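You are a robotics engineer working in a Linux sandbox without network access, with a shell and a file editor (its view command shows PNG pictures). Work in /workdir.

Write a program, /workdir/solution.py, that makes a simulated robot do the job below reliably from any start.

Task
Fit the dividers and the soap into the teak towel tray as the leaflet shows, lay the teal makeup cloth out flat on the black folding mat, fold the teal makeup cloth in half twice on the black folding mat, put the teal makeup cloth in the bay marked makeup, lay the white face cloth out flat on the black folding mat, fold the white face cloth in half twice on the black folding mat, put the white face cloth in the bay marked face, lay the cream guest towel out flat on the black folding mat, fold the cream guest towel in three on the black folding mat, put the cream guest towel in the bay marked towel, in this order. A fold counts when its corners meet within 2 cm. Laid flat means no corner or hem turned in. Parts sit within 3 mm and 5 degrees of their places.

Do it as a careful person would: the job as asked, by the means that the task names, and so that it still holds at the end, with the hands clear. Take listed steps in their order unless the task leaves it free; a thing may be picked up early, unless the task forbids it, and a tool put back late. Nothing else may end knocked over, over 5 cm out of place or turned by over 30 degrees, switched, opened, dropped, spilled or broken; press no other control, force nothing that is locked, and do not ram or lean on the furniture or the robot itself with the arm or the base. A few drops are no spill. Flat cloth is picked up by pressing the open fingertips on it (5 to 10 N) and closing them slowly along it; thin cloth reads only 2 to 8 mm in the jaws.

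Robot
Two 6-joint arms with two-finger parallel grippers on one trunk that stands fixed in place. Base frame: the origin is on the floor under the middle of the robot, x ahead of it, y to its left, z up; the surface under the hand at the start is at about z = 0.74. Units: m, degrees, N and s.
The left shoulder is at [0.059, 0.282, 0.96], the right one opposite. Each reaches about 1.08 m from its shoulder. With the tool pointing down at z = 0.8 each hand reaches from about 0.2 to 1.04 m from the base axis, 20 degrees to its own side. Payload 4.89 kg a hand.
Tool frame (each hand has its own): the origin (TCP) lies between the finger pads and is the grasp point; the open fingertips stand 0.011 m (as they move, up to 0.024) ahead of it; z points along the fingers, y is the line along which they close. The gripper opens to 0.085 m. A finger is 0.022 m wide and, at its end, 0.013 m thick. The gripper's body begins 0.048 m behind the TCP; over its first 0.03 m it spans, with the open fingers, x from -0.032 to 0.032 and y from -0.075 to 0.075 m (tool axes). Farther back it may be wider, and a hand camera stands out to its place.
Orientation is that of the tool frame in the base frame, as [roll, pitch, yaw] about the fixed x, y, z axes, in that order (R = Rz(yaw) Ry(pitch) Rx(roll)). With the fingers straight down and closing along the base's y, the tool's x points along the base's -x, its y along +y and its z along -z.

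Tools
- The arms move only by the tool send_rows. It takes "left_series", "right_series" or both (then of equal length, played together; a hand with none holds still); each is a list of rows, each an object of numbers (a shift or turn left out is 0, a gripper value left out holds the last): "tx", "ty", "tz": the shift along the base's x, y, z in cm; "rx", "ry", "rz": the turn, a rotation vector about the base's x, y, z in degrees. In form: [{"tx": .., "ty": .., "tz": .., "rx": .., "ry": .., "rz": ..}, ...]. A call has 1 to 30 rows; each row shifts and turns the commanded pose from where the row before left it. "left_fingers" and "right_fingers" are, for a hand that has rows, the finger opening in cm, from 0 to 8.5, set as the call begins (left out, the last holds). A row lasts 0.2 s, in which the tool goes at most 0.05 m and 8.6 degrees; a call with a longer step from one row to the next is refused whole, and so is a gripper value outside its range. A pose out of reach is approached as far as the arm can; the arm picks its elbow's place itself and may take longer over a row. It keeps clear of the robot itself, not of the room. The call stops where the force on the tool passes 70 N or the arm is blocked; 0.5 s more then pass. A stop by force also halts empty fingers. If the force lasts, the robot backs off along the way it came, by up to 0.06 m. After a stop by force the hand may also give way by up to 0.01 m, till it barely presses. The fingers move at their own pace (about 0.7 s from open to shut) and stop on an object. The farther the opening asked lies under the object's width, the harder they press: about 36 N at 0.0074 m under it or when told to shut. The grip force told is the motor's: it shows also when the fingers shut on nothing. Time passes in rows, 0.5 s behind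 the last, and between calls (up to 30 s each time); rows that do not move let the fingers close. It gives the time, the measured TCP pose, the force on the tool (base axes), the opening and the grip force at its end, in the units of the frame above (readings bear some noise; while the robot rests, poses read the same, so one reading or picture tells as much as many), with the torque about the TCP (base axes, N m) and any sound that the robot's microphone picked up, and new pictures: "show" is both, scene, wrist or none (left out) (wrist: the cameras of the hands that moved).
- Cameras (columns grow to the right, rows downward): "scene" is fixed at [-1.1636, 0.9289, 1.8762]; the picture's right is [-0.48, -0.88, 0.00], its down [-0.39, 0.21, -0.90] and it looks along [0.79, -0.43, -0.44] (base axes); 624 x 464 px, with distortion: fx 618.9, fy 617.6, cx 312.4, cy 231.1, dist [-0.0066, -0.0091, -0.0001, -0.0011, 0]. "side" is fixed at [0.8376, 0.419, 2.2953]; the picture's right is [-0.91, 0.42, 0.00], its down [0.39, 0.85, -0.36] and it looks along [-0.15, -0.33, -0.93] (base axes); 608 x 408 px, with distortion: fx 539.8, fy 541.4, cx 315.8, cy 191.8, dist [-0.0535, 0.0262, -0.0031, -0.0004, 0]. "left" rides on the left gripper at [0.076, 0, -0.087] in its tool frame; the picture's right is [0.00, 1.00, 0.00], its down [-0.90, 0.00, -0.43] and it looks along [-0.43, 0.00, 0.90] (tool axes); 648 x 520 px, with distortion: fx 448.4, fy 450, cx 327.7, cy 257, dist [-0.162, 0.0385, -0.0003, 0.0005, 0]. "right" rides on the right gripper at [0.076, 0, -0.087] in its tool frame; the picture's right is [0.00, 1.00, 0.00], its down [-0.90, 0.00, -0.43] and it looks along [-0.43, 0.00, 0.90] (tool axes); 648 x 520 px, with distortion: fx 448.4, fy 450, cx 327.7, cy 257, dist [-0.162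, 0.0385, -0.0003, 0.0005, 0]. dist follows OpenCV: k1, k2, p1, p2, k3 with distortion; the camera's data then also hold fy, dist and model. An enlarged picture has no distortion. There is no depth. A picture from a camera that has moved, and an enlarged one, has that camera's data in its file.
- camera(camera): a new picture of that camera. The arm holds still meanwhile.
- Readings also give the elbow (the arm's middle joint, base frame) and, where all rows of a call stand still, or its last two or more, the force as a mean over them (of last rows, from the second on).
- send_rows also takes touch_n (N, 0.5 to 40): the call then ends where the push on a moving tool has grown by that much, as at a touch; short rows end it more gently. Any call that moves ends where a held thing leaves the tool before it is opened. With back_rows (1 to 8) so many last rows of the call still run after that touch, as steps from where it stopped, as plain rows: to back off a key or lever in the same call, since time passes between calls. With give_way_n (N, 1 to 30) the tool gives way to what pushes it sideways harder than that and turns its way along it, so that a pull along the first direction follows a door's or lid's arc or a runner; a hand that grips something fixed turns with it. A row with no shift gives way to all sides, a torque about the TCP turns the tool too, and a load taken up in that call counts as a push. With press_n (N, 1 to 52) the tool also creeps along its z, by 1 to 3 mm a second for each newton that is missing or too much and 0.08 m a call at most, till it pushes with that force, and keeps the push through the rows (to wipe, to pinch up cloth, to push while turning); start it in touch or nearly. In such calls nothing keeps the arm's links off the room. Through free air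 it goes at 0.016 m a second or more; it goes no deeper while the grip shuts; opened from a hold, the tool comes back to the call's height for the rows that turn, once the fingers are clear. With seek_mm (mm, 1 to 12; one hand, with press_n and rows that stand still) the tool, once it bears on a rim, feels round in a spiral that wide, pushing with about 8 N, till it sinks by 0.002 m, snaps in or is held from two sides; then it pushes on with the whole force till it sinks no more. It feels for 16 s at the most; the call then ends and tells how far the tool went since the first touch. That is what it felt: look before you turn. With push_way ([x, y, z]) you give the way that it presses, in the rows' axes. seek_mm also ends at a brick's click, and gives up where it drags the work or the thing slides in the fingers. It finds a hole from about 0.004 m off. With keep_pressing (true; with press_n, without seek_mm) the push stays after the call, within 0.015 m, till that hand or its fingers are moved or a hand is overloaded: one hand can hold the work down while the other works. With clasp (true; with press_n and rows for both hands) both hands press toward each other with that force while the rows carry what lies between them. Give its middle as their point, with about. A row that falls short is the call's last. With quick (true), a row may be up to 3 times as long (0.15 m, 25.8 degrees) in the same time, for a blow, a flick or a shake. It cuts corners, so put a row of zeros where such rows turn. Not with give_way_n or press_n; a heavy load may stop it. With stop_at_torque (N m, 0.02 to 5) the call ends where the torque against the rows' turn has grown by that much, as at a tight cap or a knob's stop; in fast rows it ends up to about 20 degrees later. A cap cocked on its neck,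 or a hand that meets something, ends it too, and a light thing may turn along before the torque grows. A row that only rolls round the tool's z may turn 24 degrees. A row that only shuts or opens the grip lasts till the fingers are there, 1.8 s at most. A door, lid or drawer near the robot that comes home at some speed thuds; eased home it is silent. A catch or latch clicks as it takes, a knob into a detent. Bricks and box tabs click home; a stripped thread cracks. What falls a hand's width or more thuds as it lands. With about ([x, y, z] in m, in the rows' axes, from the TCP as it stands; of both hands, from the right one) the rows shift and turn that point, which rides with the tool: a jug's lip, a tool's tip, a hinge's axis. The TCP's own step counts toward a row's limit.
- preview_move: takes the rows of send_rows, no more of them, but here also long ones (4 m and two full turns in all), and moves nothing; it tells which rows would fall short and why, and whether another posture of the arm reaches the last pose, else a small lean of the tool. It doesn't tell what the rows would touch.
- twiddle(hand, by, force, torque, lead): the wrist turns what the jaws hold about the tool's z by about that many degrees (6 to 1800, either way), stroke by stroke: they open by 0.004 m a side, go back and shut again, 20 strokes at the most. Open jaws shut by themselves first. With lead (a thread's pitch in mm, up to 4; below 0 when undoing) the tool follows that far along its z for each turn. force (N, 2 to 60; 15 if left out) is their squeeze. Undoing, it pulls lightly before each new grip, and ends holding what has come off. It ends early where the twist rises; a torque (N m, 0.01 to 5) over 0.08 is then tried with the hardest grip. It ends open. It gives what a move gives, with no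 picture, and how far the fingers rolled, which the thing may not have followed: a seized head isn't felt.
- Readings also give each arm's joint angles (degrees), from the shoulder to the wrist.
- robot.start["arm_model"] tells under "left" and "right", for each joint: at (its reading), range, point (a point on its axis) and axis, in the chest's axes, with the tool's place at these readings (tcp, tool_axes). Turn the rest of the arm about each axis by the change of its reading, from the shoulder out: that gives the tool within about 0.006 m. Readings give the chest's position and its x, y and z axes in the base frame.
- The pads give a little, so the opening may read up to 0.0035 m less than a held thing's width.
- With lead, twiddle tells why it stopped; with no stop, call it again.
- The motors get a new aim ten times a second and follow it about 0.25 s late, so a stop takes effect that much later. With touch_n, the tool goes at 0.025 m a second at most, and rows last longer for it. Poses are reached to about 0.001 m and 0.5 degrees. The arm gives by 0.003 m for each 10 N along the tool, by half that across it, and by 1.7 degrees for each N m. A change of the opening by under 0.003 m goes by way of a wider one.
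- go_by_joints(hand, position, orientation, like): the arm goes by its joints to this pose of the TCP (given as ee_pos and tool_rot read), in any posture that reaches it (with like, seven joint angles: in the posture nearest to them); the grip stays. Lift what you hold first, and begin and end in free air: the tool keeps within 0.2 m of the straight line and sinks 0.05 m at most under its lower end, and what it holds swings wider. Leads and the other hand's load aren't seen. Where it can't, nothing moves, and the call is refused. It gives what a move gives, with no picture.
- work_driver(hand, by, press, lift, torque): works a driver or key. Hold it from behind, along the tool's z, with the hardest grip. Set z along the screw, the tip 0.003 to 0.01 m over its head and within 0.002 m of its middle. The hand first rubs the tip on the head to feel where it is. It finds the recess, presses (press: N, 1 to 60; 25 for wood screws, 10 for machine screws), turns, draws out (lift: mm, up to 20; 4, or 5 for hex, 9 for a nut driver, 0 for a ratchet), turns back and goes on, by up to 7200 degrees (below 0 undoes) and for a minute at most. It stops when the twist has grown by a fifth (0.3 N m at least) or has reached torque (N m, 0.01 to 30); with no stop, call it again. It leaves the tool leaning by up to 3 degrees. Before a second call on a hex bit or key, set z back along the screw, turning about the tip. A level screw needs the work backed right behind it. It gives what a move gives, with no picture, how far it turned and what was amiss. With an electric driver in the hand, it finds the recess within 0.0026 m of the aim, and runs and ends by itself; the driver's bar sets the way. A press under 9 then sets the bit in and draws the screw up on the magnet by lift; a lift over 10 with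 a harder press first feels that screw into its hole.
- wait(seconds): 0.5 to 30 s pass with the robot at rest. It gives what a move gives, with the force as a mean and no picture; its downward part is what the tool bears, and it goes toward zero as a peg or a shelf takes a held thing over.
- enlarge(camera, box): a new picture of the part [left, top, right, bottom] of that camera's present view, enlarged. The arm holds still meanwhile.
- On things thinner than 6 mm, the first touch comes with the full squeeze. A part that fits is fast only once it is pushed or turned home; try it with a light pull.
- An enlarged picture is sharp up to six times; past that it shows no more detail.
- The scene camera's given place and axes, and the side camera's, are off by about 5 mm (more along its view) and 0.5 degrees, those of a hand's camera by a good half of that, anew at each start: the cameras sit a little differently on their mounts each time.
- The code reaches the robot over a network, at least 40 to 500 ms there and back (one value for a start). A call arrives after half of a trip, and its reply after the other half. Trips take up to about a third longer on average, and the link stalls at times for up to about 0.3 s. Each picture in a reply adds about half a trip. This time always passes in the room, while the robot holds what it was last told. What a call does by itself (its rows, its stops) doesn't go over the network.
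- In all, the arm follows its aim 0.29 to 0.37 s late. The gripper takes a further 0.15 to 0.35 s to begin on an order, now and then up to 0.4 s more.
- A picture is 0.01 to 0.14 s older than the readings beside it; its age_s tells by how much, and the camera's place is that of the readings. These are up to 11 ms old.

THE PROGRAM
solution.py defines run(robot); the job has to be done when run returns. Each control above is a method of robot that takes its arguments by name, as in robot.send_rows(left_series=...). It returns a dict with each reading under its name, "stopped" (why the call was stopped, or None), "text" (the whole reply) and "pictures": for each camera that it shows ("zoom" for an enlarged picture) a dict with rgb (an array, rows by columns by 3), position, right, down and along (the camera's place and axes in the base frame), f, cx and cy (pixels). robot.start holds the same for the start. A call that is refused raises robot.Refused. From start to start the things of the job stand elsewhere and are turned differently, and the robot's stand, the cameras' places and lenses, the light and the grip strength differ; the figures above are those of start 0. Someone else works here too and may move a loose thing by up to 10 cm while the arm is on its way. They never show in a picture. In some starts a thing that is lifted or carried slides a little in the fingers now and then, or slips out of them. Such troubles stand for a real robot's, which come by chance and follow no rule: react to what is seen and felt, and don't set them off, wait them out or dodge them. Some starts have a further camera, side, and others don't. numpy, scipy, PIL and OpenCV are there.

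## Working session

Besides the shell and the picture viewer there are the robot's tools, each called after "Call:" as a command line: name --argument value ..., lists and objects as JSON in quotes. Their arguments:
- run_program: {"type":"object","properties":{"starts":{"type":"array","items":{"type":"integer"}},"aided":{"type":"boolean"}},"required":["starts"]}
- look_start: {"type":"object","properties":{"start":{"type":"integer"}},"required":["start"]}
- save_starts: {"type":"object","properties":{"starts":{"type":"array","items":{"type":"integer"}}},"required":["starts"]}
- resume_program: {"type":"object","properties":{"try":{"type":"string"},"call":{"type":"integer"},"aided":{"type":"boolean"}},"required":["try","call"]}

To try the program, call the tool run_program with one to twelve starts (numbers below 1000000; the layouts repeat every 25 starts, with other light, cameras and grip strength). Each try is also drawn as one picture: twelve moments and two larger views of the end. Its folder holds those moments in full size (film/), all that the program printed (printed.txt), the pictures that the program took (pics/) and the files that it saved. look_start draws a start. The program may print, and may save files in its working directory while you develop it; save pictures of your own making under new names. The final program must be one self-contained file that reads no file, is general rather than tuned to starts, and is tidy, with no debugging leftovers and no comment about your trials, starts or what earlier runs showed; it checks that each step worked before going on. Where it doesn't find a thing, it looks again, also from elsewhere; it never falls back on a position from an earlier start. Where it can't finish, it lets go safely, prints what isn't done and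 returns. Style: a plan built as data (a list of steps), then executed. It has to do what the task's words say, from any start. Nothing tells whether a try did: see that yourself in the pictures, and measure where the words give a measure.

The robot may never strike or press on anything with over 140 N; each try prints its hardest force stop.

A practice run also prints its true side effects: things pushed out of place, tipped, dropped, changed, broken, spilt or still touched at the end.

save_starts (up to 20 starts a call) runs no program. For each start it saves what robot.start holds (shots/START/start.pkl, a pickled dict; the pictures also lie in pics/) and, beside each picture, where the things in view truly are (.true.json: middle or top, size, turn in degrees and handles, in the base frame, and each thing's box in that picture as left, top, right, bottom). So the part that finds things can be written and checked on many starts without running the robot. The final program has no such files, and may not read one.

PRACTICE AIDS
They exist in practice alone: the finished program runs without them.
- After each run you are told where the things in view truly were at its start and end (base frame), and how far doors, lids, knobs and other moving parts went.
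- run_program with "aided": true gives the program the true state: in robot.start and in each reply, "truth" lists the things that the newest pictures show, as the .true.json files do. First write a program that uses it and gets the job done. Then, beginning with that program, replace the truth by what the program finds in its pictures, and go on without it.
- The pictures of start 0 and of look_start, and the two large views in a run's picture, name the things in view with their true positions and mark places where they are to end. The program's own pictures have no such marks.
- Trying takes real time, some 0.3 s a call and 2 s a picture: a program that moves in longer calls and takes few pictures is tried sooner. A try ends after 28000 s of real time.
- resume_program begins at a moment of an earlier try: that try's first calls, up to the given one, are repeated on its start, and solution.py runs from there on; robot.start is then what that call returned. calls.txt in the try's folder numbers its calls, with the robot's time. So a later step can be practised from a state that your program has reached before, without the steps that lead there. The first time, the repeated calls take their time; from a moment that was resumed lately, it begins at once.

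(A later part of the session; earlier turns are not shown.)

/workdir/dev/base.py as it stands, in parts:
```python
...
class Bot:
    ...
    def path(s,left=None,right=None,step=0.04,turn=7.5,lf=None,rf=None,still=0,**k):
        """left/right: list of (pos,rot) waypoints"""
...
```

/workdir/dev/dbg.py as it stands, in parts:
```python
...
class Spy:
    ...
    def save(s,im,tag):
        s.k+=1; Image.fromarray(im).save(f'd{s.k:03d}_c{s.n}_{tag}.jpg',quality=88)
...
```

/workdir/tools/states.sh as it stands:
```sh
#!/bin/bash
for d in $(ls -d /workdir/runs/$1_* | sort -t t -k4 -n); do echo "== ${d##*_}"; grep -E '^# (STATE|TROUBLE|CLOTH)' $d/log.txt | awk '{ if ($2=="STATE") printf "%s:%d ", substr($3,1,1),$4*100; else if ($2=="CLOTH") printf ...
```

```bash
cd /workdir; bash tools/states.sh 017; for d in runs/017_start*; do echo == $d; grep -E '^# (pocket|pressed)' $d/log.txt | cut -c1-110; done
```

```text
== start0

teal: N:30 d:39 p:59 p:61 w:96 [fold_twice its aim] 
white: N:32 d:40 p:62 p:92 p:88 p:78 p:72 p:84 p:90 p:70 p:96 [lay_flat lie flat] [fold_twice its aim] [stow in sight] 
cream: N:35 w:35 p:95 s:42 p:55 p:89 p:77 p:69 p:73 p:72 d:39 [lay_flat lie flat] [stow in sight] 
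== start1
[fit has moved] 
teal: N:24 d:26 d:42 [stopped measured one] d:42 d:38 d:40 d:41 d:39 d:29 d:36 d:30 [lay_flat lie flat] [fold_twice cloth there] 
white: N:35 d:49 p:63 p:59 w:96 
cream: N:23 d:35 d:31 p:48 d:32 p:46 p:37 d:39 d:43 d:43 p:69 [lay_flat lie flat] [fold_in_three cloth there] [stow in sight] 
== start11

teal: N:27 d:45 p:69 w:95 [fold_twice its aim] 
white: N:33 d:52 p:68 p:91 w:96 [fold_twice its aim] [stow in sight] 
cream: N:38 p:41 w:74 w:72 w:74 w:74 w:73 d:29 s:36 d:26 s:33 [lay_flat lie flat] [stow in sight] 
== start14

teal: N:23 d:31 p:63 s:54 w:95 
white: N:33 d:47 p:83 w:85 w:97 
cream: N:24 d:34 d:44 d:51 p:72 w:93 w:98 w:88 p:97 w:97 w:96 [lay_flat lie flat] [stow in sight] 
== start15
[fit go down] 
teal: N:21 d:47 p:67 p:79 p:80 w:96 [fold_twice its aim] 
white: N:31 d:56 p:92 w:90 w:91 w:94 w:95 [fold_twice its aim] 
cream: N:33 d:28 d:36 p:71 p:81 p:78 p:77 w:95 w:96 
== start19

teal: N:27 d:34 p:41 s:34 d:29 p:40 p:38 p:62 p:70 p:67 s:42 [lay_flat lie flat] [fold_twice cloth there] 
white: N:35 d:54 p:61 p:68 [stopped measured one] p:70 p:93 w:90 w:95 [stow measured one] 
cream: N:18 p:20 p:23 d:45 p:54 p:49 w:72 w:68 w:73 w:64 w:71 [lay_flat lie flat] [fold_in_three cloth there] 
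== start2

teal: N:27 d:45 p:68 w:96 
white: N:34 d:35 s:41 d:39 d:39 p:60 w:65 w:94 w:96 
cream: N:27 d:32 d:32 d:34 d:35 d:36 s:51 d:48 w:59 p:52 d:41 [lay_flat lie flat] 
== start3

teal: N:28 d:39 p:52 p:73 w:95 [fold_twice its aim] 
white: N:34 d:56 p:65 w:97 [fold_twice its aim] 
cream: N:25 d:42 p:58 w:95 w:91 p:95 w:96 w:96 w:94 w:94 w:97 [lay_flat lie flat] [stow in sight] 
== start4
[fit the fingers] 
teal: N:32 d:39 s:44 d:42 s:45 p:62 p:52 w:78 w:95 w:87 w:94 [lay_flat lie flat] [fold_twice its aim] 
white: N:34 d:49 p:56 w:63 w:95 w:92 w:95 [fold_twice its aim] 
cream: N:26 d:27 d:38 s:47 p:52 p:72 p:69 p:55 p:69 p:62 d:49 [lay_flat lie flat] [stow in sight] 
== start6

teal: N:22 d:29 p:31 s:36 p:35 s:84 w:95 w:95 w:96 [fold_twice its aim] 
white: N:30 d:38 p:33 p:32 p:50 w:54 p:47 p:57 w:92 w:93 w:96 [lay_flat lie flat] 
== start7

teal: N:27 d:39 p:54 w:92 w:96 
white: N:32 d:45 p:54 w:85 w:98 
cream: N:27 d:30 s:45 d:36 p:93 p:87 p:96 w:96 w:96 w:98 
== start9

teal: N:26 d:25 p:27 p:57 w:95 w:85 w:95 [fold_twice its aim] 
white: N:32 d:40 p:71 p:78 w:94 w:96 [stow in sight] 
cream: N:29 d:28 p:41 p:30 s:45 p:48 p:52 p:39 p:56 p:68 s:29 [lay_flat lie flat] 
== runs/017_start0
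# pressed long divider -0.00040000000000006697 [0.3 0.1 0.7]
# pressed short divider -0.00019996344591899362 [-0.7  0.4  1.4]
# pocket [-1.799  1.614] -1.4847000017754937 0.7105263157894737 1.0
== runs/017_start1
# pressed long divider -0.00019996344591899362 [-0.2 -0.4  2.3]
# pressed short divider -0.0002999268918935094 [0. 1. 2.]
# pocket [-0.727 -1.448] 0.4173939740649786 0.7894736842105263 1.0
== runs/017_start11
# pressed long divider -9.981722992868924e-05 [ 0.2 -0.6  1.1]
# pressed short divider -0.0002996344603583001 [-0.2  0.7  1.5]
# pocket [-1.367  0.323] 1.5559862043192396 0.7894736842105263 1.0
== runs/017_start14
# pressed long divider -0.0002993785837391849 [-0.1 -0.5  0.5]
# pressed short divider -0.000300000000000078 [ 0.1 -1.   1.7]
# pocket [-0.692 -2.65 ] -0.5015000168855437 0.7368421052631579 1.0
== runs/017_start15
# pressed long divider 1.4621621291510678e-07 [ 0.3 -0.4  1.1]
# pressed short divider -0.00019996344591899362 [-1.   0.3  2. ]
# pocket [1.292 2.088] -0.2274541405233066 0.7631578947368421 1.0
== runs/017_start19
# pressed long divider -9.967101393837385e-05 [0.  0.5 0.3]
# pressed short divider -0.000300000000000078 [-0.3  0.1  0.8]
# pocket [-0.259  2.978] -0.09228215713824284 0.7894736842105263 1.0
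== runs/017_start2
# pressed long divider -0.0002999268918935094 [0.1 0.2 1.8]
# pressed short divider -0.0002999634459189826 [-0.1 -0.3  0.3]
# pocket [-1.707  1.383] 0.4532654724830394 0.7631578947368421 1.0
== runs/017_start3
# pressed long divider 7.310810645755339e-08 [0.3 0.  1.7]
# pressed short divider -0.0003996710139383408 [0.1 0.6 1.2]
# pocket [-0.469  1.474] -1.2364966530158483 0.0 1.0
== runs/017_start4
# pressed long divider -0.0002993785837391849 [-0.3  0.3  1.1]
# pressed short divider -0.0002999634459189826 [-0.4  0.   1.7]
# pocket [-0.044  1.902] 0.04728899887466298 0.7631578947368421 1.0
== runs/017_start6
# pressed long divider -0.000300000000000078 [ 0.  -0.3  1.4]
# pressed short divider -0.00029985378378705185 [ 1.1 -0.1  2.4]
# pocket [-1.521 -0.7  ] 0.30554234389572343 0.7894736842105263 1.0
== runs/017_start7
# pressed long divider -0.0002993785837391849 [-0.4  0.3  0.6]
# pressed short divider -0.00039985378378704084 [0.1 0.3 1.7]
# pocket [-0.523  0.089] -0.7727307697917922 0.7894736842105263 1.0
== runs/017_start9
# pressed long divider -0.00010000000000010001 [0.  0.2 1.1]
# pressed short divider -0.0002998172299286672 [-0.3  0.4  1.2]
# pocket [-0.296 -1.481] 0.2335633948555511 0.7368421052631579 1.0
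```

```bash
cd /workdir; for d in runs/017_start*; do echo == $d; awk '/^# CLOTH/{c=$3} /^# STATE/{ if ($4>0.93) print c,$0}' $d/log.txt | sed 's/# STATE//; s/  */ /g' | awk '{gsub(/\.[0-9][0-9][0-9]\]/,"]"); print}' | sed -E 's/([0-9]{2,})\.[0-9]+/\1/g' | cut -c1-130; done
```

```text
== runs/017_start0
teal whole 0.967 [242 241 242 244] [347 338] [1.652 0. 0. 1] [ 2.732 35]
white part 0.962 [232 231 241 241] [333 336] [0. 0. 0. 0.] [-18 38]
cream part 0.951 [328 225 429 179] [478 368] [97 0.218 30 0] [112 99 ]
== runs/017_start1
white whole 0.968 [238 245 239 242] [343 339] [2.936 0. 2.716 0] [ -6.604 -28]
== runs/017_start11
teal whole 0.958 [243 243 240 241] [347 337] [0.272 0. 0.166 6] [-1.557 46]
white whole 0.967 [241 238 244 242] [342 341] [0.121 1.648 0. 0. ] [14 49]
== runs/017_start14
teal whole 0.953 [239 239 238 241] [338 339] [2.461 0. 0. 0] [ 2.876 49]
white whole 0.974 [245 246 240 242] [344 345] [3.496 0.406 1.475 0] [ 2.25 44]
cream whole 0.981 [319 241 324 232] [404 395] [1.952 0. 0. 3] [-12 54]
cream part 0.97 [243 312 233 321] [390 403] [1.031 7.524 0.59 2] [58 23 ]
cream whole 0.978 [320 236 314 243] [393 402] [0. 2.567 3.658 0. ] [-11 33]
cream whole 0.963 [242 311 246 323] [399 401] [ 0. 11 0.238 3.07 ] [7.502 7]
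== runs/017_start15
teal whole 0.967 [234 237 241 245] [343 334] [2.274 0. 0.021 0. ] [-0.084 54]
white whole 0.94 [235 243 232 234] [333 335] [0. 0. 5.579 0. ] [-9.593 56]
white whole 0.959 [240 240 238 247] [346 337] [1.405 0. 2.44 3] [-4.806 38]
cream whole 0.957 [313 238 316 243] [405 387 ] [0. 2.524 7.499 1] [17 45]
cream whole 0.964 [243. 313 243 316 ] [403 392] [0.983 0. 4.299 5] [-6.588 6.44 ]
== runs/017_start19
white part 0.931 [230 244 234 238] [337 332] [17 0.098 3.679 0. ] [29 29]
white whole 0.957 [243 245 239 238] [347 336] [0.709 1.357 0.426 3] [ -5.682 -25]
== runs/017_start2
teal whole 0.965 [235 243 242 237 ] [340 338] [3.866 0. 0.436 0. ] [10 68]
white whole 0.944 [244 244 245 228] [344 336] [ 0. 0. 0. 10] [-13 41]
white whole 0.965 [239 244 245 239] [336 348] [0.017 1.59 0. 2] [-3.145 53 ]
== runs/017_start3
teal whole 0.956 [238 238 242 238 ] [337 340] [1.064 0. 0. 1] [-15 13]
white whole 0.972 [244 246 234 243] [337 347] [2.044 1.834 0.514 0. ] [-0.154 3.66 ]
cream whole 0.955 [312 234 324 232] [395 393] [0. 2.02 0. 8] [-10 -6]
cream part 0.957 [227 316 245 315 ] [399 389] [0.988 0. 0. 3] [-40 15 ]
cream whole 0.967 [243 312 242 315] [394 399] [4.217 8.215 0. 0] [-5.111 -5.44 ]
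cream whole 0.961 [244 313 239 315] [405 387] [1.042 8.767 0. 0. ] [ 8.763 -5]
cream whole 0.948 [247 312 236 315] [395 396] [ 2.317 15 0. 1] [-11 -9]
cream whole 0.946 [243 309 220 317] [390 389] [2.079 1.621 0. 0. ] [ 7.766 -2.36 ]
cream whole 0.976 [310 240 317 237] [402 386] [0. 1.201 1.827 0. ] [12 -0]
== runs/017_start4
teal whole 0.956 [236 237 240 235] [333 338] [0. 0.794 1.23 0. ] [-3.79 38]
teal whole 0.946 [240 242 233 240] [336 340] [2.651 0. 3.37 0. ] [ 6.034 34]
white whole 0.957 [231 246 243 237] [332 344] [0. 0. 4.787 0. ] [-9.106 39]
white whole 0.954 [242 236 239 238] [339 336] [2.515 3.167 0.307 0] [-4.9 48]
== runs/017_start6
teal whole 0.951 [226 228 240 238] [318 340] [1.134 0.194 0. 0. ] [10 4]
teal whole 0.958 [238 238 228 237] [335 331] [0. 0. 0. 4] [-18 -0]
teal whole 0.96 [242 236 243 236] [336 341] [0. 3.726 1.435 0. ] [21 1]
white whole 0.934 [224 226 240 238] [341 314] [0. 0. 2.245 1] [13 7]
white whole 0.961 [239 232 236 241] [329 342] [1.392 2.158 0.3 0. ] [-0.433 -4]
== runs/017_start7
teal whole 0.969 [239 241 240 244 ] [341 341] [0.623 0. 1.381 0. ] [-5.06 24]
white whole 0.98 [241 241 245 242] [346 341] [0.019 0.668 0. 0] [13 29]
cream part 0.934 [320 202 306 237 ] [392 371] [ 0. 14 0. 0.07 ] [20 23]
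cream part 0.96 [307 242 309 238] [398 383] [0. 6.421 2.766 0. ] [-26 26]
cream whole 0.961 [242 310 237 324] [405 390 ] [0.292 8.276 5.525 0] [-1.517 18]
cream whole 0.966 [240 310 245 322] [394 403] [1.505 8.894 0. 0. ] [14 11]
cream whole 0.98 [244 311 242 326] [404 397] [0. 3.436 3.006 0. ] [8.05 5.8 ]
== runs/017_start9
teal whole 0.953 [241 237 240 231] [345 327] [0.391 0.129 4.525 0. ] [ 3.477 -12]
teal whole 0.954 [239 239 242 242 ] [336 345] [1.776 1.997 0.403 0. ] [ 17 -24]
white whole 0.946 [244 227 241 246] [335 343] [ 1.138 11 0. 0. ] [ 3.282 -23]
white whole 0.965 [241 237 242 246] [341 342] [1.561 0.796 0. 0. ] [ 5.228 -16]
```

```bash
cd /workdir; cat > tools/seq.py <<'EOF'
import sys,glob,os,re
from PIL import Image, ImageDraw
# seq.py RUN cloth scale cols starts... : the charts that belong to STATE lines of one cloth
pre,cloth,sc,mc=sys.argv[1],sys.argv[2],float(sys.argv[3]),int(sys.argv[4]); st=sys.argv[5:]
rows=[]
for s in st:
    d=f'/workdir/runs/{pre}_start{s}'; cur=None; n=0; row=[]
    for l in open(d+'/log.txt'):
        w=l.split()
        if not w: continue
        if w[0].isdigit(): n=int(w[0])
        elif l.startswith('# CLOTH'): cur=w[2]
        elif l.startswith('# STATE') and re.search(cloth,cur or ''):
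            f=sorted(glob.glob(d+f'/d*_c{n}_*.jpg'))
            if f: row.append((f[-1],f's{s} {w[2][:5]} {w[3]} c{n}'))
    rows+=[row[i:i+mc] for i in range(0,len(row),mc)]
box=(120,20,600,460); w,h=int(480*sc),int(440*sc)
W=Image.new('RGB',(w*max(map(len,rows)),h*len(rows)))
for r,row in enumerate(rows):
    for i,(f,t) in enumerate(row):
        m=Image.open(f).convert('RGB').crop(box).resize((w,h),Image.LANCZOS); ImageDraw.Draw(m).text((3,3),t,fill=(255,255,0)); W.paste(m,(i*w,r*h))
W.save(os.environ.get('OUT','/workdir/v/a.png')); print(W.size)
EOF
python tools/seq.py 017 cream 0.55 6 0 4 9
```

```text
(1584, 1452)
```

View /workdir/v/a.png

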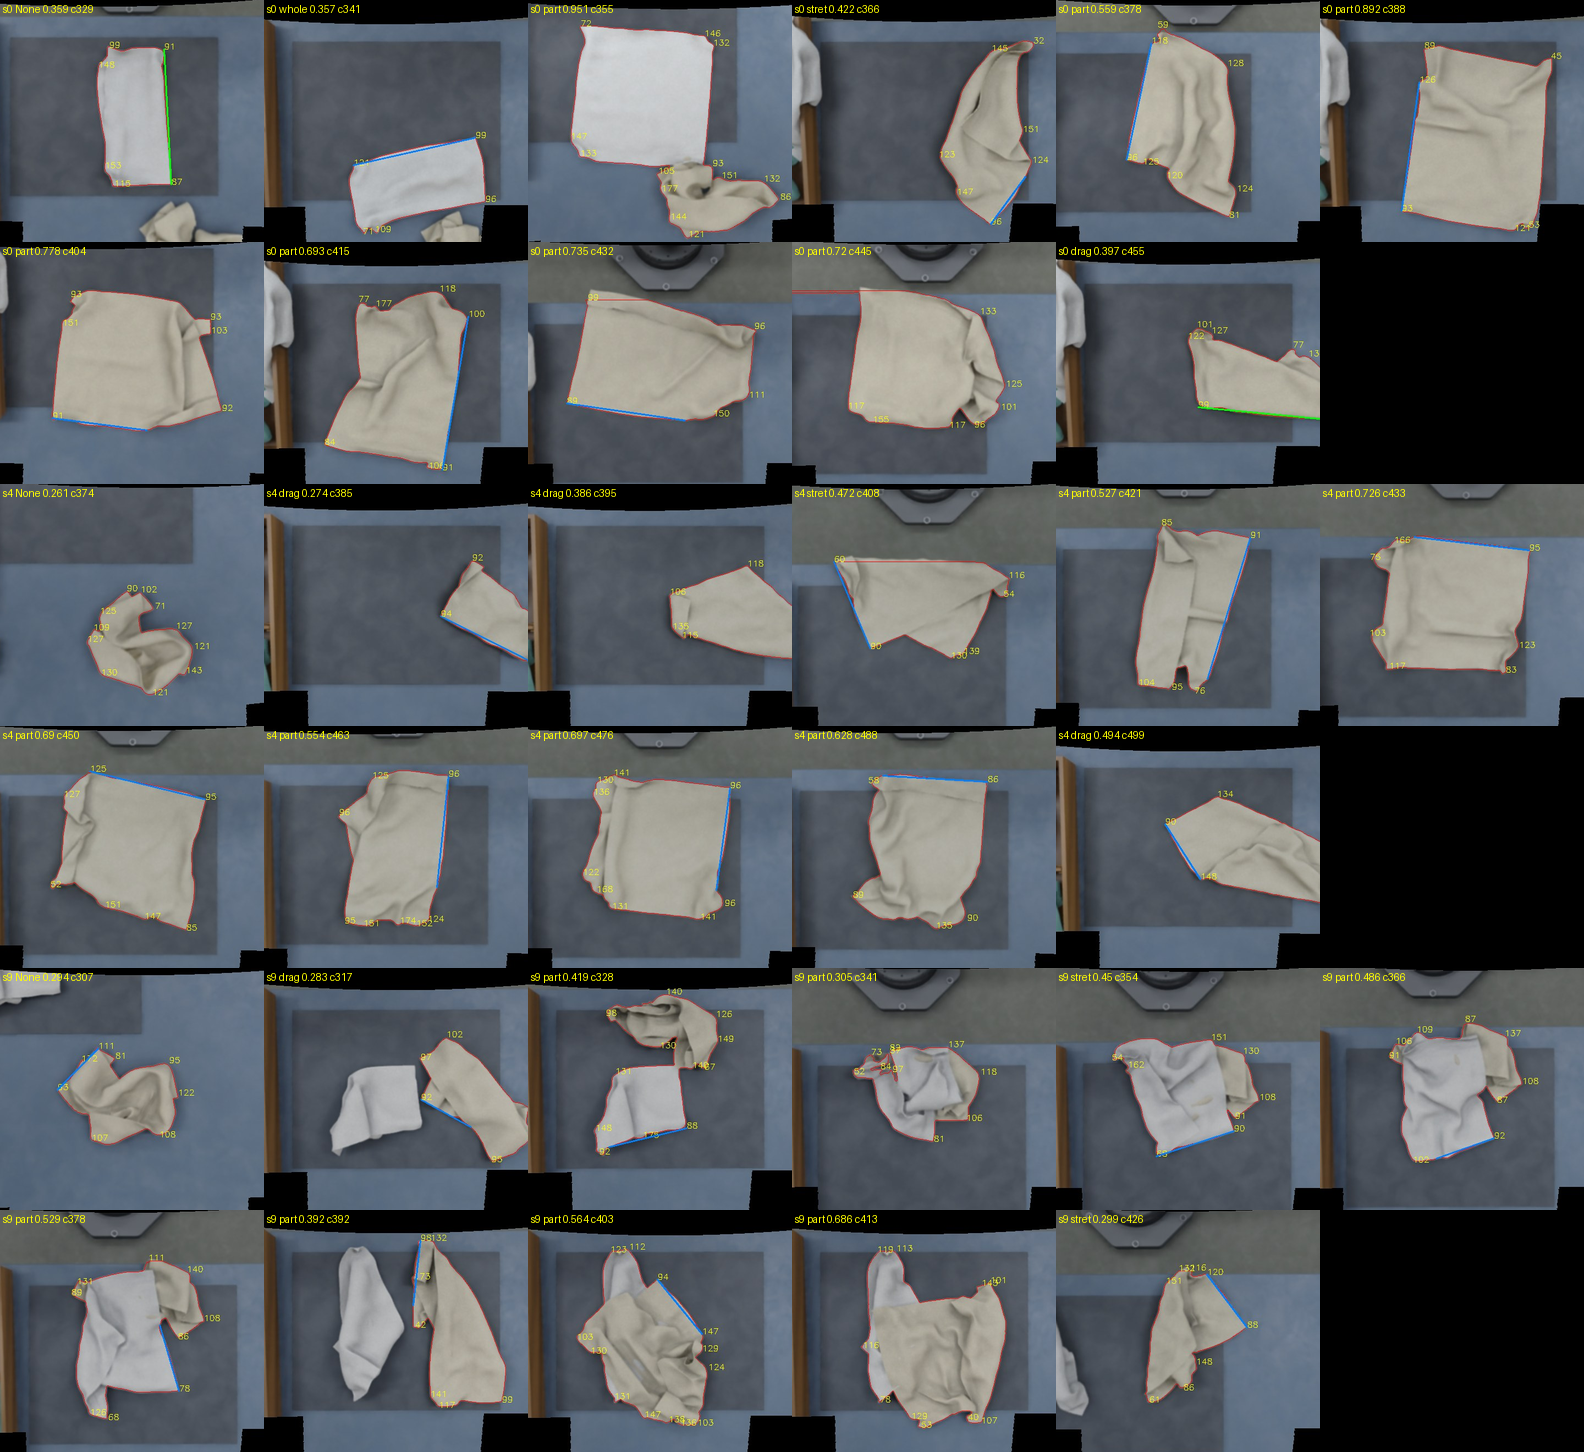

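```bash
cd /workdir; python tools/seq.py 017 cream 0.55 6 14 3 7 15
```

```text
(1584, 1936)
```

View /workdir/v/a.png

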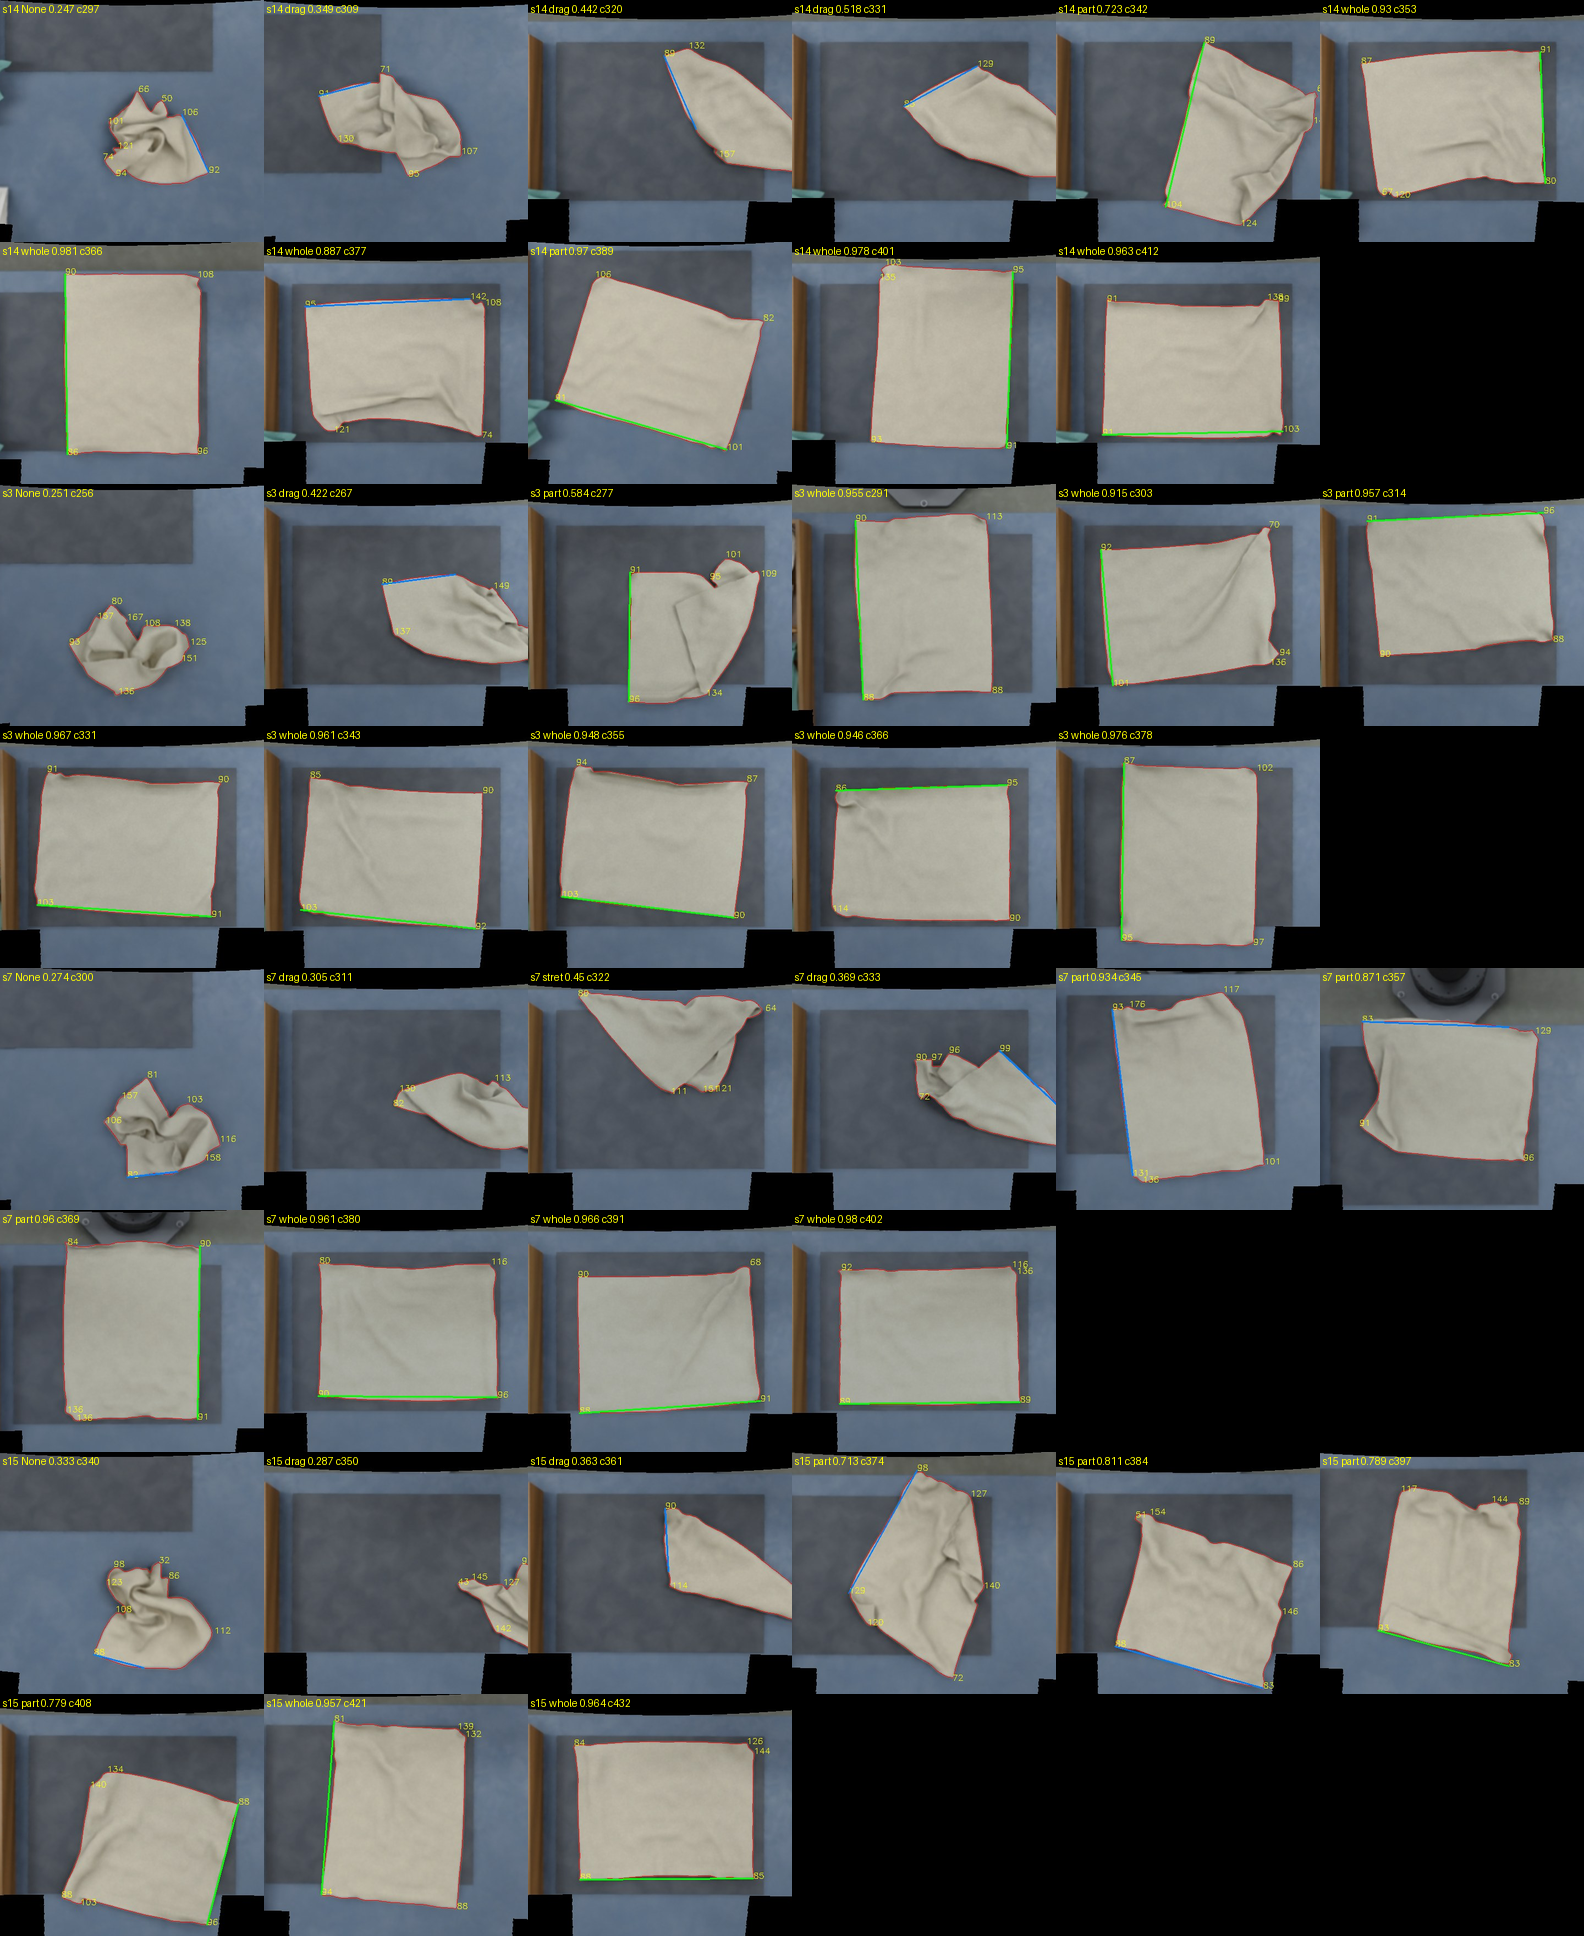

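```bash
cd /workdir; cp solution.py dev/driver017.txt; grep -ho "press_n': [0-9.]*" runs/*/log.txt | sort | uniq -c; cat > solution.py <<'EOF'
import time
def run(robot):
    t=time.strftime('%T')
    for _ in range(3): robot.wait(seconds=5)
    print(t,time.strftime('%T'))
EOF
```

```text
      2 press_n': 12
     14 press_n': 20
      2 press_n': 25
     18 press_n': 3
      6 press_n': 30
      6 press_n': 4
   1550 press_n': 7
```

Call:
run_program --starts '[0]' --aided true

```text
start 0: the program ran to its end; ended at 17 s after 3 calls; force stops 0; side effects: none; picture: runs/018_start0/film.png
truly, at the start (base frame, m): long divider middle [0.901, -0.446, 0.767], turned -89.0 degrees; short divider middle [0.868, -0.424, 0.767], turned -89.0 degrees; green bath soap middle [0.828, -0.15, 0.755], turned 159.0 degrees; teal makeup cloth middle [0.508, 0.282, 0.755]; black folding mat top [0.595, -0.07, 0.743], turned -90.0 degrees; bay marked makeup top [0.729, -0.374, 0.746], turned -90.0 degrees; white face cloth middle [0.751, 0.317, 0.758]; bay marked face top [0.547, -0.374, 0.746], turned -90.0 degrees; cream guest towel middle [0.825, 0.059, 0.76]; bay marked towel top [0.669, -0.532, 0.746], turned -90.0 degrees; teak towel tray middle [0.638, -0.45, 0.766], turned -90.0 degrees; slotted beech block middle [0.885, -0.367, 0.75], turned -89.0 degrees; slotted beech block middle [0.887, -0.482, 0.75], turned -89.0 degrees
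truly, at the end (base frame, m): long divider middle [0.901, -0.446, 0.767], turned -89.0 degrees; short divider middle [0.868, -0.424, 0.767], turned -89.0 degrees; green bath soap middle [0.828, -0.15, 0.755], turned 159.0 degrees; teal makeup cloth middle [0.508, 0.282, 0.755]; black folding mat top [0.595, -0.07, 0.743], turned -90.0 degrees; bay marked makeup top [0.729, -0.374, 0.746], turned -90.0 degrees; white face cloth middle [0.751, 0.317, 0.758]; bay marked face top [0.547, -0.374, 0.746], turned -90.0 degrees; cream guest towel middle [0.825, 0.059, 0.76]; bay marked towel top [0.669, -0.532, 0.746], turned -90.0 degrees; teak towel tray middle [0.638, -0.45, 0.766], turned -90.0 degrees; slotted beech block middle [0.885, -0.367, 0.75], turned -89.0 degrees; slotted beech block middle [0.887, -0.482, 0.75], turned -89.0 degrees
15:25:44 15:25:57
```

Call:
run_program --starts '[1]' --aided true

```text
start 1: the program ran to its end; ended at 17 s after 3 calls; force stops 0; side effects: none; picture: runs/019_start1/film.png
truly, at the start (base frame, m): long divider middle [0.947, -0.036, 0.767], turned -84.0 degrees; short divider middle [0.912, -0.017, 0.767], turned -84.0 degrees; green bath soap middle [0.877, 0.241, 0.755], turned 9.0 degrees; teal makeup cloth middle [0.594, 0.628, 0.759]; black folding mat top [0.645, 0.28, 0.743], turned -90.0 degrees; white face cloth middle [0.841, 0.695, 0.757]; cream guest towel middle [0.88, 0.415, 0.762]; bay marked towel top [0.719, -0.182, 0.746], turned -90.0 degrees
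truly, at the end (base frame, m): long divider middle [0.947, -0.036, 0.767], turned -84.0 degrees; short divider middle [0.912, -0.017, 0.767], turned -84.0 degrees; green bath soap middle [0.877, 0.241, 0.755], turned 9.0 degrees; teal makeup cloth middle [0.594, 0.628, 0.759]; black folding mat top [0.645, 0.28, 0.743], turned -90.0 degrees; white face cloth middle [0.841, 0.695, 0.757]; cream guest towel middle [0.88, 0.415, 0.762]; bay marked towel top [0.719, -0.182, 0.746], turned -90.0 degrees
15:27:25 15:27:39
```

```bash
cd /workdir; for s in 2 7 14 19 1 6 9; do echo == $s; ls runs/017_start$s | grep -E '(fold2|fold3|grip3|hang3|laid3|bay)' | tr '\n' ' '; grep '^# CLOTH' runs/017_start$s/log.txt | cut -c1-190; done; cat > tools/pair.py <<'EOF'
import sys,glob,os,re
from PIL import Image, ImageDraw
# pair.py RUN regex cellw cellh cols starts...: pictures fitted into cells; charts are cropped round the middle by env CROP
pre,rx,w,h,mc=sys.argv[1],sys.argv[2],int(sys.argv[3]),int(sys.argv[4]),int(sys.argv[5]); st=sys.argv[6:]
S=lambda d:d.split('start')[-1].split('_')[0]
ds=[d for d in sorted(glob.glob(f'/workdir/runs/{pre}_*'),key=lambda d:int(S(d))) if not st or S(d) in st]
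rows=[[(d,f) for f in sorted(glob.glob(d+'/d*.jpg')) if re.search(rx,os.path.basename(f))] for d in ds]
if not os.environ.get('ROWS'): rows=[sum(rows,[])]
rows=[r[i:i+mc] for r in rows for i in range(0,len(r),mc)]
C=int(os.environ.get('CROP',130))
W=Image.new('RGB',(w*max(map(len,rows)),h*len(rows)))
for r,row in enumerate(rows):
    for i,(d,f) in enumerate(row):
        m=Image.open(f).convert('RGB')
        if m.size==(720,480): m=m.crop((360-C*w//h,240-C,360+C*w//h,240+C))
        m=m.resize((w,h),Image.LANCZOS); b=os.path.basename(f)[:-4].split('_')
        ImageDraw.Draw(m).text((3,3),f"s{S(d)} {int(b[0][1:])} "+'_'.join(b[2:]),fill=(255,255,0)); W.paste(m,(i*w,r*h))
W.save(os.environ.get('OUT','/workdir/v/a.png')); print(W.size)
EOF
python tools/pair.py 017 '(pick|Zgrip3|Zhang3|Zlaid3|bay)' 340 272 5 7 14 2
```

```text
== 2
d014_c157_fold2.jpg d015_c159_fold2.jpg d018_c173_Zgrip3.jpg d019_c175_Zhang3.jpg d020_c176_Whang3.jpg d021_c179_Zlaid3.jpg d022_c180_Wlaid3.jpg d023_c184_bay.jpg d045_c323_fold2.jpg d048_c338_Zgrip3.jpg d049_c340_Zhang3.jpg d050_c341_Whang3.jpg d051_c344_Zlaid3.jpg d052_c345_Wlaid3.jpg d053_c349_bay.jpg d067_c487_fold3.jpg d070_c502_Zgrip3.jpg d071_c504_Zhang3.jpg d072_c505_Whang3.jpg d073_c508_Zlaid3.jpg d074_c509_Wlaid3.jpg d075_c513_bay.jpg # CLOTH teal makeup cloth {'second': 'over', 'w2': 0.032, 'height': 0.008, 'w3': 0.036, 'tilt3': 5, 'flip': True, 'low': 0.025, 'rel': 'sweep'}
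# CLOTH white face cloth {'second': 'middle', 'w2': 0.055, 'offset': 0.006, 'inset': 0.008, 'toe': 7, 'w3': 0.058, 'tilt3': 3, 'flip': False, 'low': 0.008, 'rel': 'sweep'}
# CLOTH cream guest towel {'second': 'over', 'w2': 0.036, 'height': 0.007, 'w3': 0.045, 'tilt3': 3.5, 'flip': True, 'low': 0.014, 'rel': 'drop'}
== 7
d014_c167_fold2.jpg d015_c169_fold2.jpg d018_c184_Zgrip3.jpg d019_c186_Zhang3.jpg d020_c187_Whang3.jpg d021_c190_Zlaid3.jpg d022_c191_Wlaid3.jpg d023_c195_bay.jpg d036_c270_fold2.jpg d039_c285_Zgrip3.jpg d040_c287_Zhang3.jpg d041_c288_Whang3.jpg d042_c291_Zlaid3.jpg d043_c292_Wlaid3.jpg d044_c296_bay.jpg d060_c415_fold3.jpg d063_c430_Zgrip3.jpg d064_c432_Zhang3.jpg d065_c433_Whang3.jpg d066_c436_Zlaid3.jpg d067_c437_Wlaid3.jpg d068_c441_bay.jpg # CLOTH teal makeup cloth {'second': 'over', 'w2': 0.044, 'height': 0.006, 'w3': 0.058, 'tilt3': 3, 'flip': False, 'low': 0.008, 'rel': 'sweep'}
# CLOTH white face cloth {'second': 'middle', 'w2': 0.055, 'offset': 0.012, 'inset': 0.01, 'toe': 3, 'w3': 0.045, 'tilt3': 3.5, 'flip': True, 'low': 0.014, 'rel': 'drop'}
# CLOTH cream guest towel {'second': 'over', 'w2': 0.032, 'height': 0.008, 'w3': 0.045, 'tilt3': 3.5, 'flip': False, 'low': 0.01, 'rel': 'sweep'}
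== 14
d012_c160_fold2.jpg d013_c162_fold2.jpg d016_c177_Zgrip3.jpg d017_c179_Zhang3.jpg d018_c180_Whang3.jpg d019_c183_Zlaid3.jpg d020_c184_Wlaid3.jpg d021_c188_bay.jpg d034_c265_fold2.jpg d035_c267_fold2.jpg d038_c282_Zgrip3.jpg d039_c284_Zhang3.jpg d040_c285_Whang3.jpg d041_c288_Zlaid3.jpg d042_c289_Wlaid3.jpg d043_c293_bay.jpg d060_c438_fold3.jpg # CLOTH teal makeup cloth {'second': 'middle', 'w2': 0.055, 'offset': 0.012, 'inset': 0.01, 'toe': 3, 'w3': 0.058, 'tilt3': 3, 'flip': False, 'low': 0.008, 'rel': 'sweep'}
# CLOTH white face cloth {'second': 'over', 'w2': 0.032, 'height': 0.008, 'w3': 0.045, 'tilt3': 3.5, 'flip': True, 'low': 0.014, 'rel': 'drop'}
# CLOTH cream guest towel {'second': 'middle', 'w2': 0.055, 'offset': 0.006, 'inset': 0.008, 'toe': 7, 'w3': 0.045, 'tilt3': 3.5, 'flip': False, 'low': 0.01, 'rel': 'sweep'}
== 19
d015_c228_Zgrip3.jpg d016_c230_Zhang3.jpg d017_c231_Whang3.jpg d018_c234_Zlaid3.jpg d019_c235_Wlaid3.jpg d020_c239_bay.jpg d036_c351_fold2.jpg d037_c353_fold2.jpg d056_c511_Zgrip3.jpg d057_c513_Zhang3.jpg d058_c514_Whang3.jpg d059_c517_Zlaid3.jpg d060_c518_Wlaid3.jpg d061_c522_bay.jpg # CLOTH teal makeup cloth {'second': 'middle', 'w2': 0.045, 'offset': 0.008, 'inset': 0.009, 'toe': 4, 'w3': 0.045, 'tilt3': 3.5, 'flip': False, 'low': 0.01, 'rel': 'sweep'}
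# CLOTH white face cloth {'second': 'over', 'w2': 0.044, 'height': 0.006, 'w3': 0.036, 'tilt3': 5, 'flip': True, 'low': 0.025, 'rel': 'sweep'}
# CLOTH cream guest towel {'second': 'middle', 'w2': 0.055, 'offset': 0.012, 'inset': 0.01, 'toe': 3, 'w3': 0.058, 'tilt3': 3, 'flip': False, 'low': 0.008, 'rel': 'drop'}
== 1
d015_c230_Zgrip3.jpg d016_c232_Zhang3.jpg d017_c233_Whang3.jpg d018_c236_Zlaid3.jpg d019_c237_Wlaid3.jpg d020_c241_bay.jpg d032_c315_fold2.jpg d033_c317_fold2.jpg d036_c332_Zgrip3.jpg d037_c334_Zhang3.jpg d038_c335_Whang3.jpg d039_c338_Zlaid3.jpg d040_c339_Wlaid3.jpg d041_c343_bay.jpg # CLOTH teal makeup cloth {'second': 'over', 'w2': 0.044, 'height': 0.006, 'w3': 0.045, 'tilt3': 3.5, 'flip': False, 'low': 0.01, 'rel': 'drop'}
# CLOTH white face cloth {'second': 'middle', 'w2': 0.055, 'offset': 0.012, 'inset': 0.01, 'toe': 3, 'w3': 0.036, 'tilt3': 5, 'flip': True, 'low': 0.025, 'rel': 'sweep'}
# CLOTH cream guest towel {'second': 'over', 'w2': 0.032, 'height': 0.008, 'w3': 0.058, 'tilt3': 3, 'flip': False, 'low': 0.008, 'rel': 'sweep'}
== 6
d014_c216_Zgrip3.jpg d015_c218_Zhang3.jpg d016_c219_Whang3.jpg d017_c222_Zlaid3.jpg d018_c223_Wlaid3.jpg d019_c227_bay.jpg d039_c395_fold2.jpg d040_c397_fold2.jpg d043_c418_Zgrip3.jpg d044_c420_Zhang3.jpg d045_c421_Whang3.jpg d046_c424_Zlaid3.jpg d047_c425_Wlaid3.jpg d048_c429_bay.jpg # CLOTH teal makeup cloth {'second': 'middle', 'w2': 0.055, 'offset': 0.006, 'inset': 0.008, 'toe': 7, 'w3': 0.036, 'tilt3': 5, 'flip': True, 'low': 0.025, 'rel': 'sweep'}
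# CLOTH white face cloth {'second': 'over', 'w2': 0.036, 'height': 0.007, 'w3': 0.058, 'tilt3': 3, 'flip': False, 'low': 0.008, 'rel': 'sweep'}
== 9
d013_c184_Zgrip3.jpg d014_c186_Zhang3.jpg d015_c187_Whang3.jpg d016_c190_Zlaid3.jpg d017_c191_Wlaid3.jpg d018_c195_bay.jpg d031_c288_fold2.jpg d032_c290_fold2.jpg d052_c454_fold3.jpg d053_c456_fold3.jpg d057_c475_Zgrip3.jpg d058_c477_Zhang3.jpg d059_c478_Whang3.jpg d060_c481_Zlaid3.jpg d061_c482_Wlaid3.jpg d062_c486_bay.jpg # CLOTH teal makeup cloth {'second': 'over', 'w2': 0.032, 'height': 0.008, 'w3': 0.045, 'tilt3': 3.5, 'flip': True, 'low': 0.014, 'rel': 'drop'}
# CLOTH white face cloth {'second': 'middle', 'w2': 0.055, 'offset': 0.006, 'inset': 0.008, 'toe': 7, 'w3': 0.045, 'tilt3': 3.5, 'flip': False, 'low': 0.01, 'rel': 'sweep'}
# CLOTH cream guest towel {'second': 'over', 'w2': 0.036, 'height': 0.007, 'w3': 0.036, 'tilt3': 5, 'flip': True, 'low': 0.025, 'rel': 'sweep'}
(1700, 2176)
```

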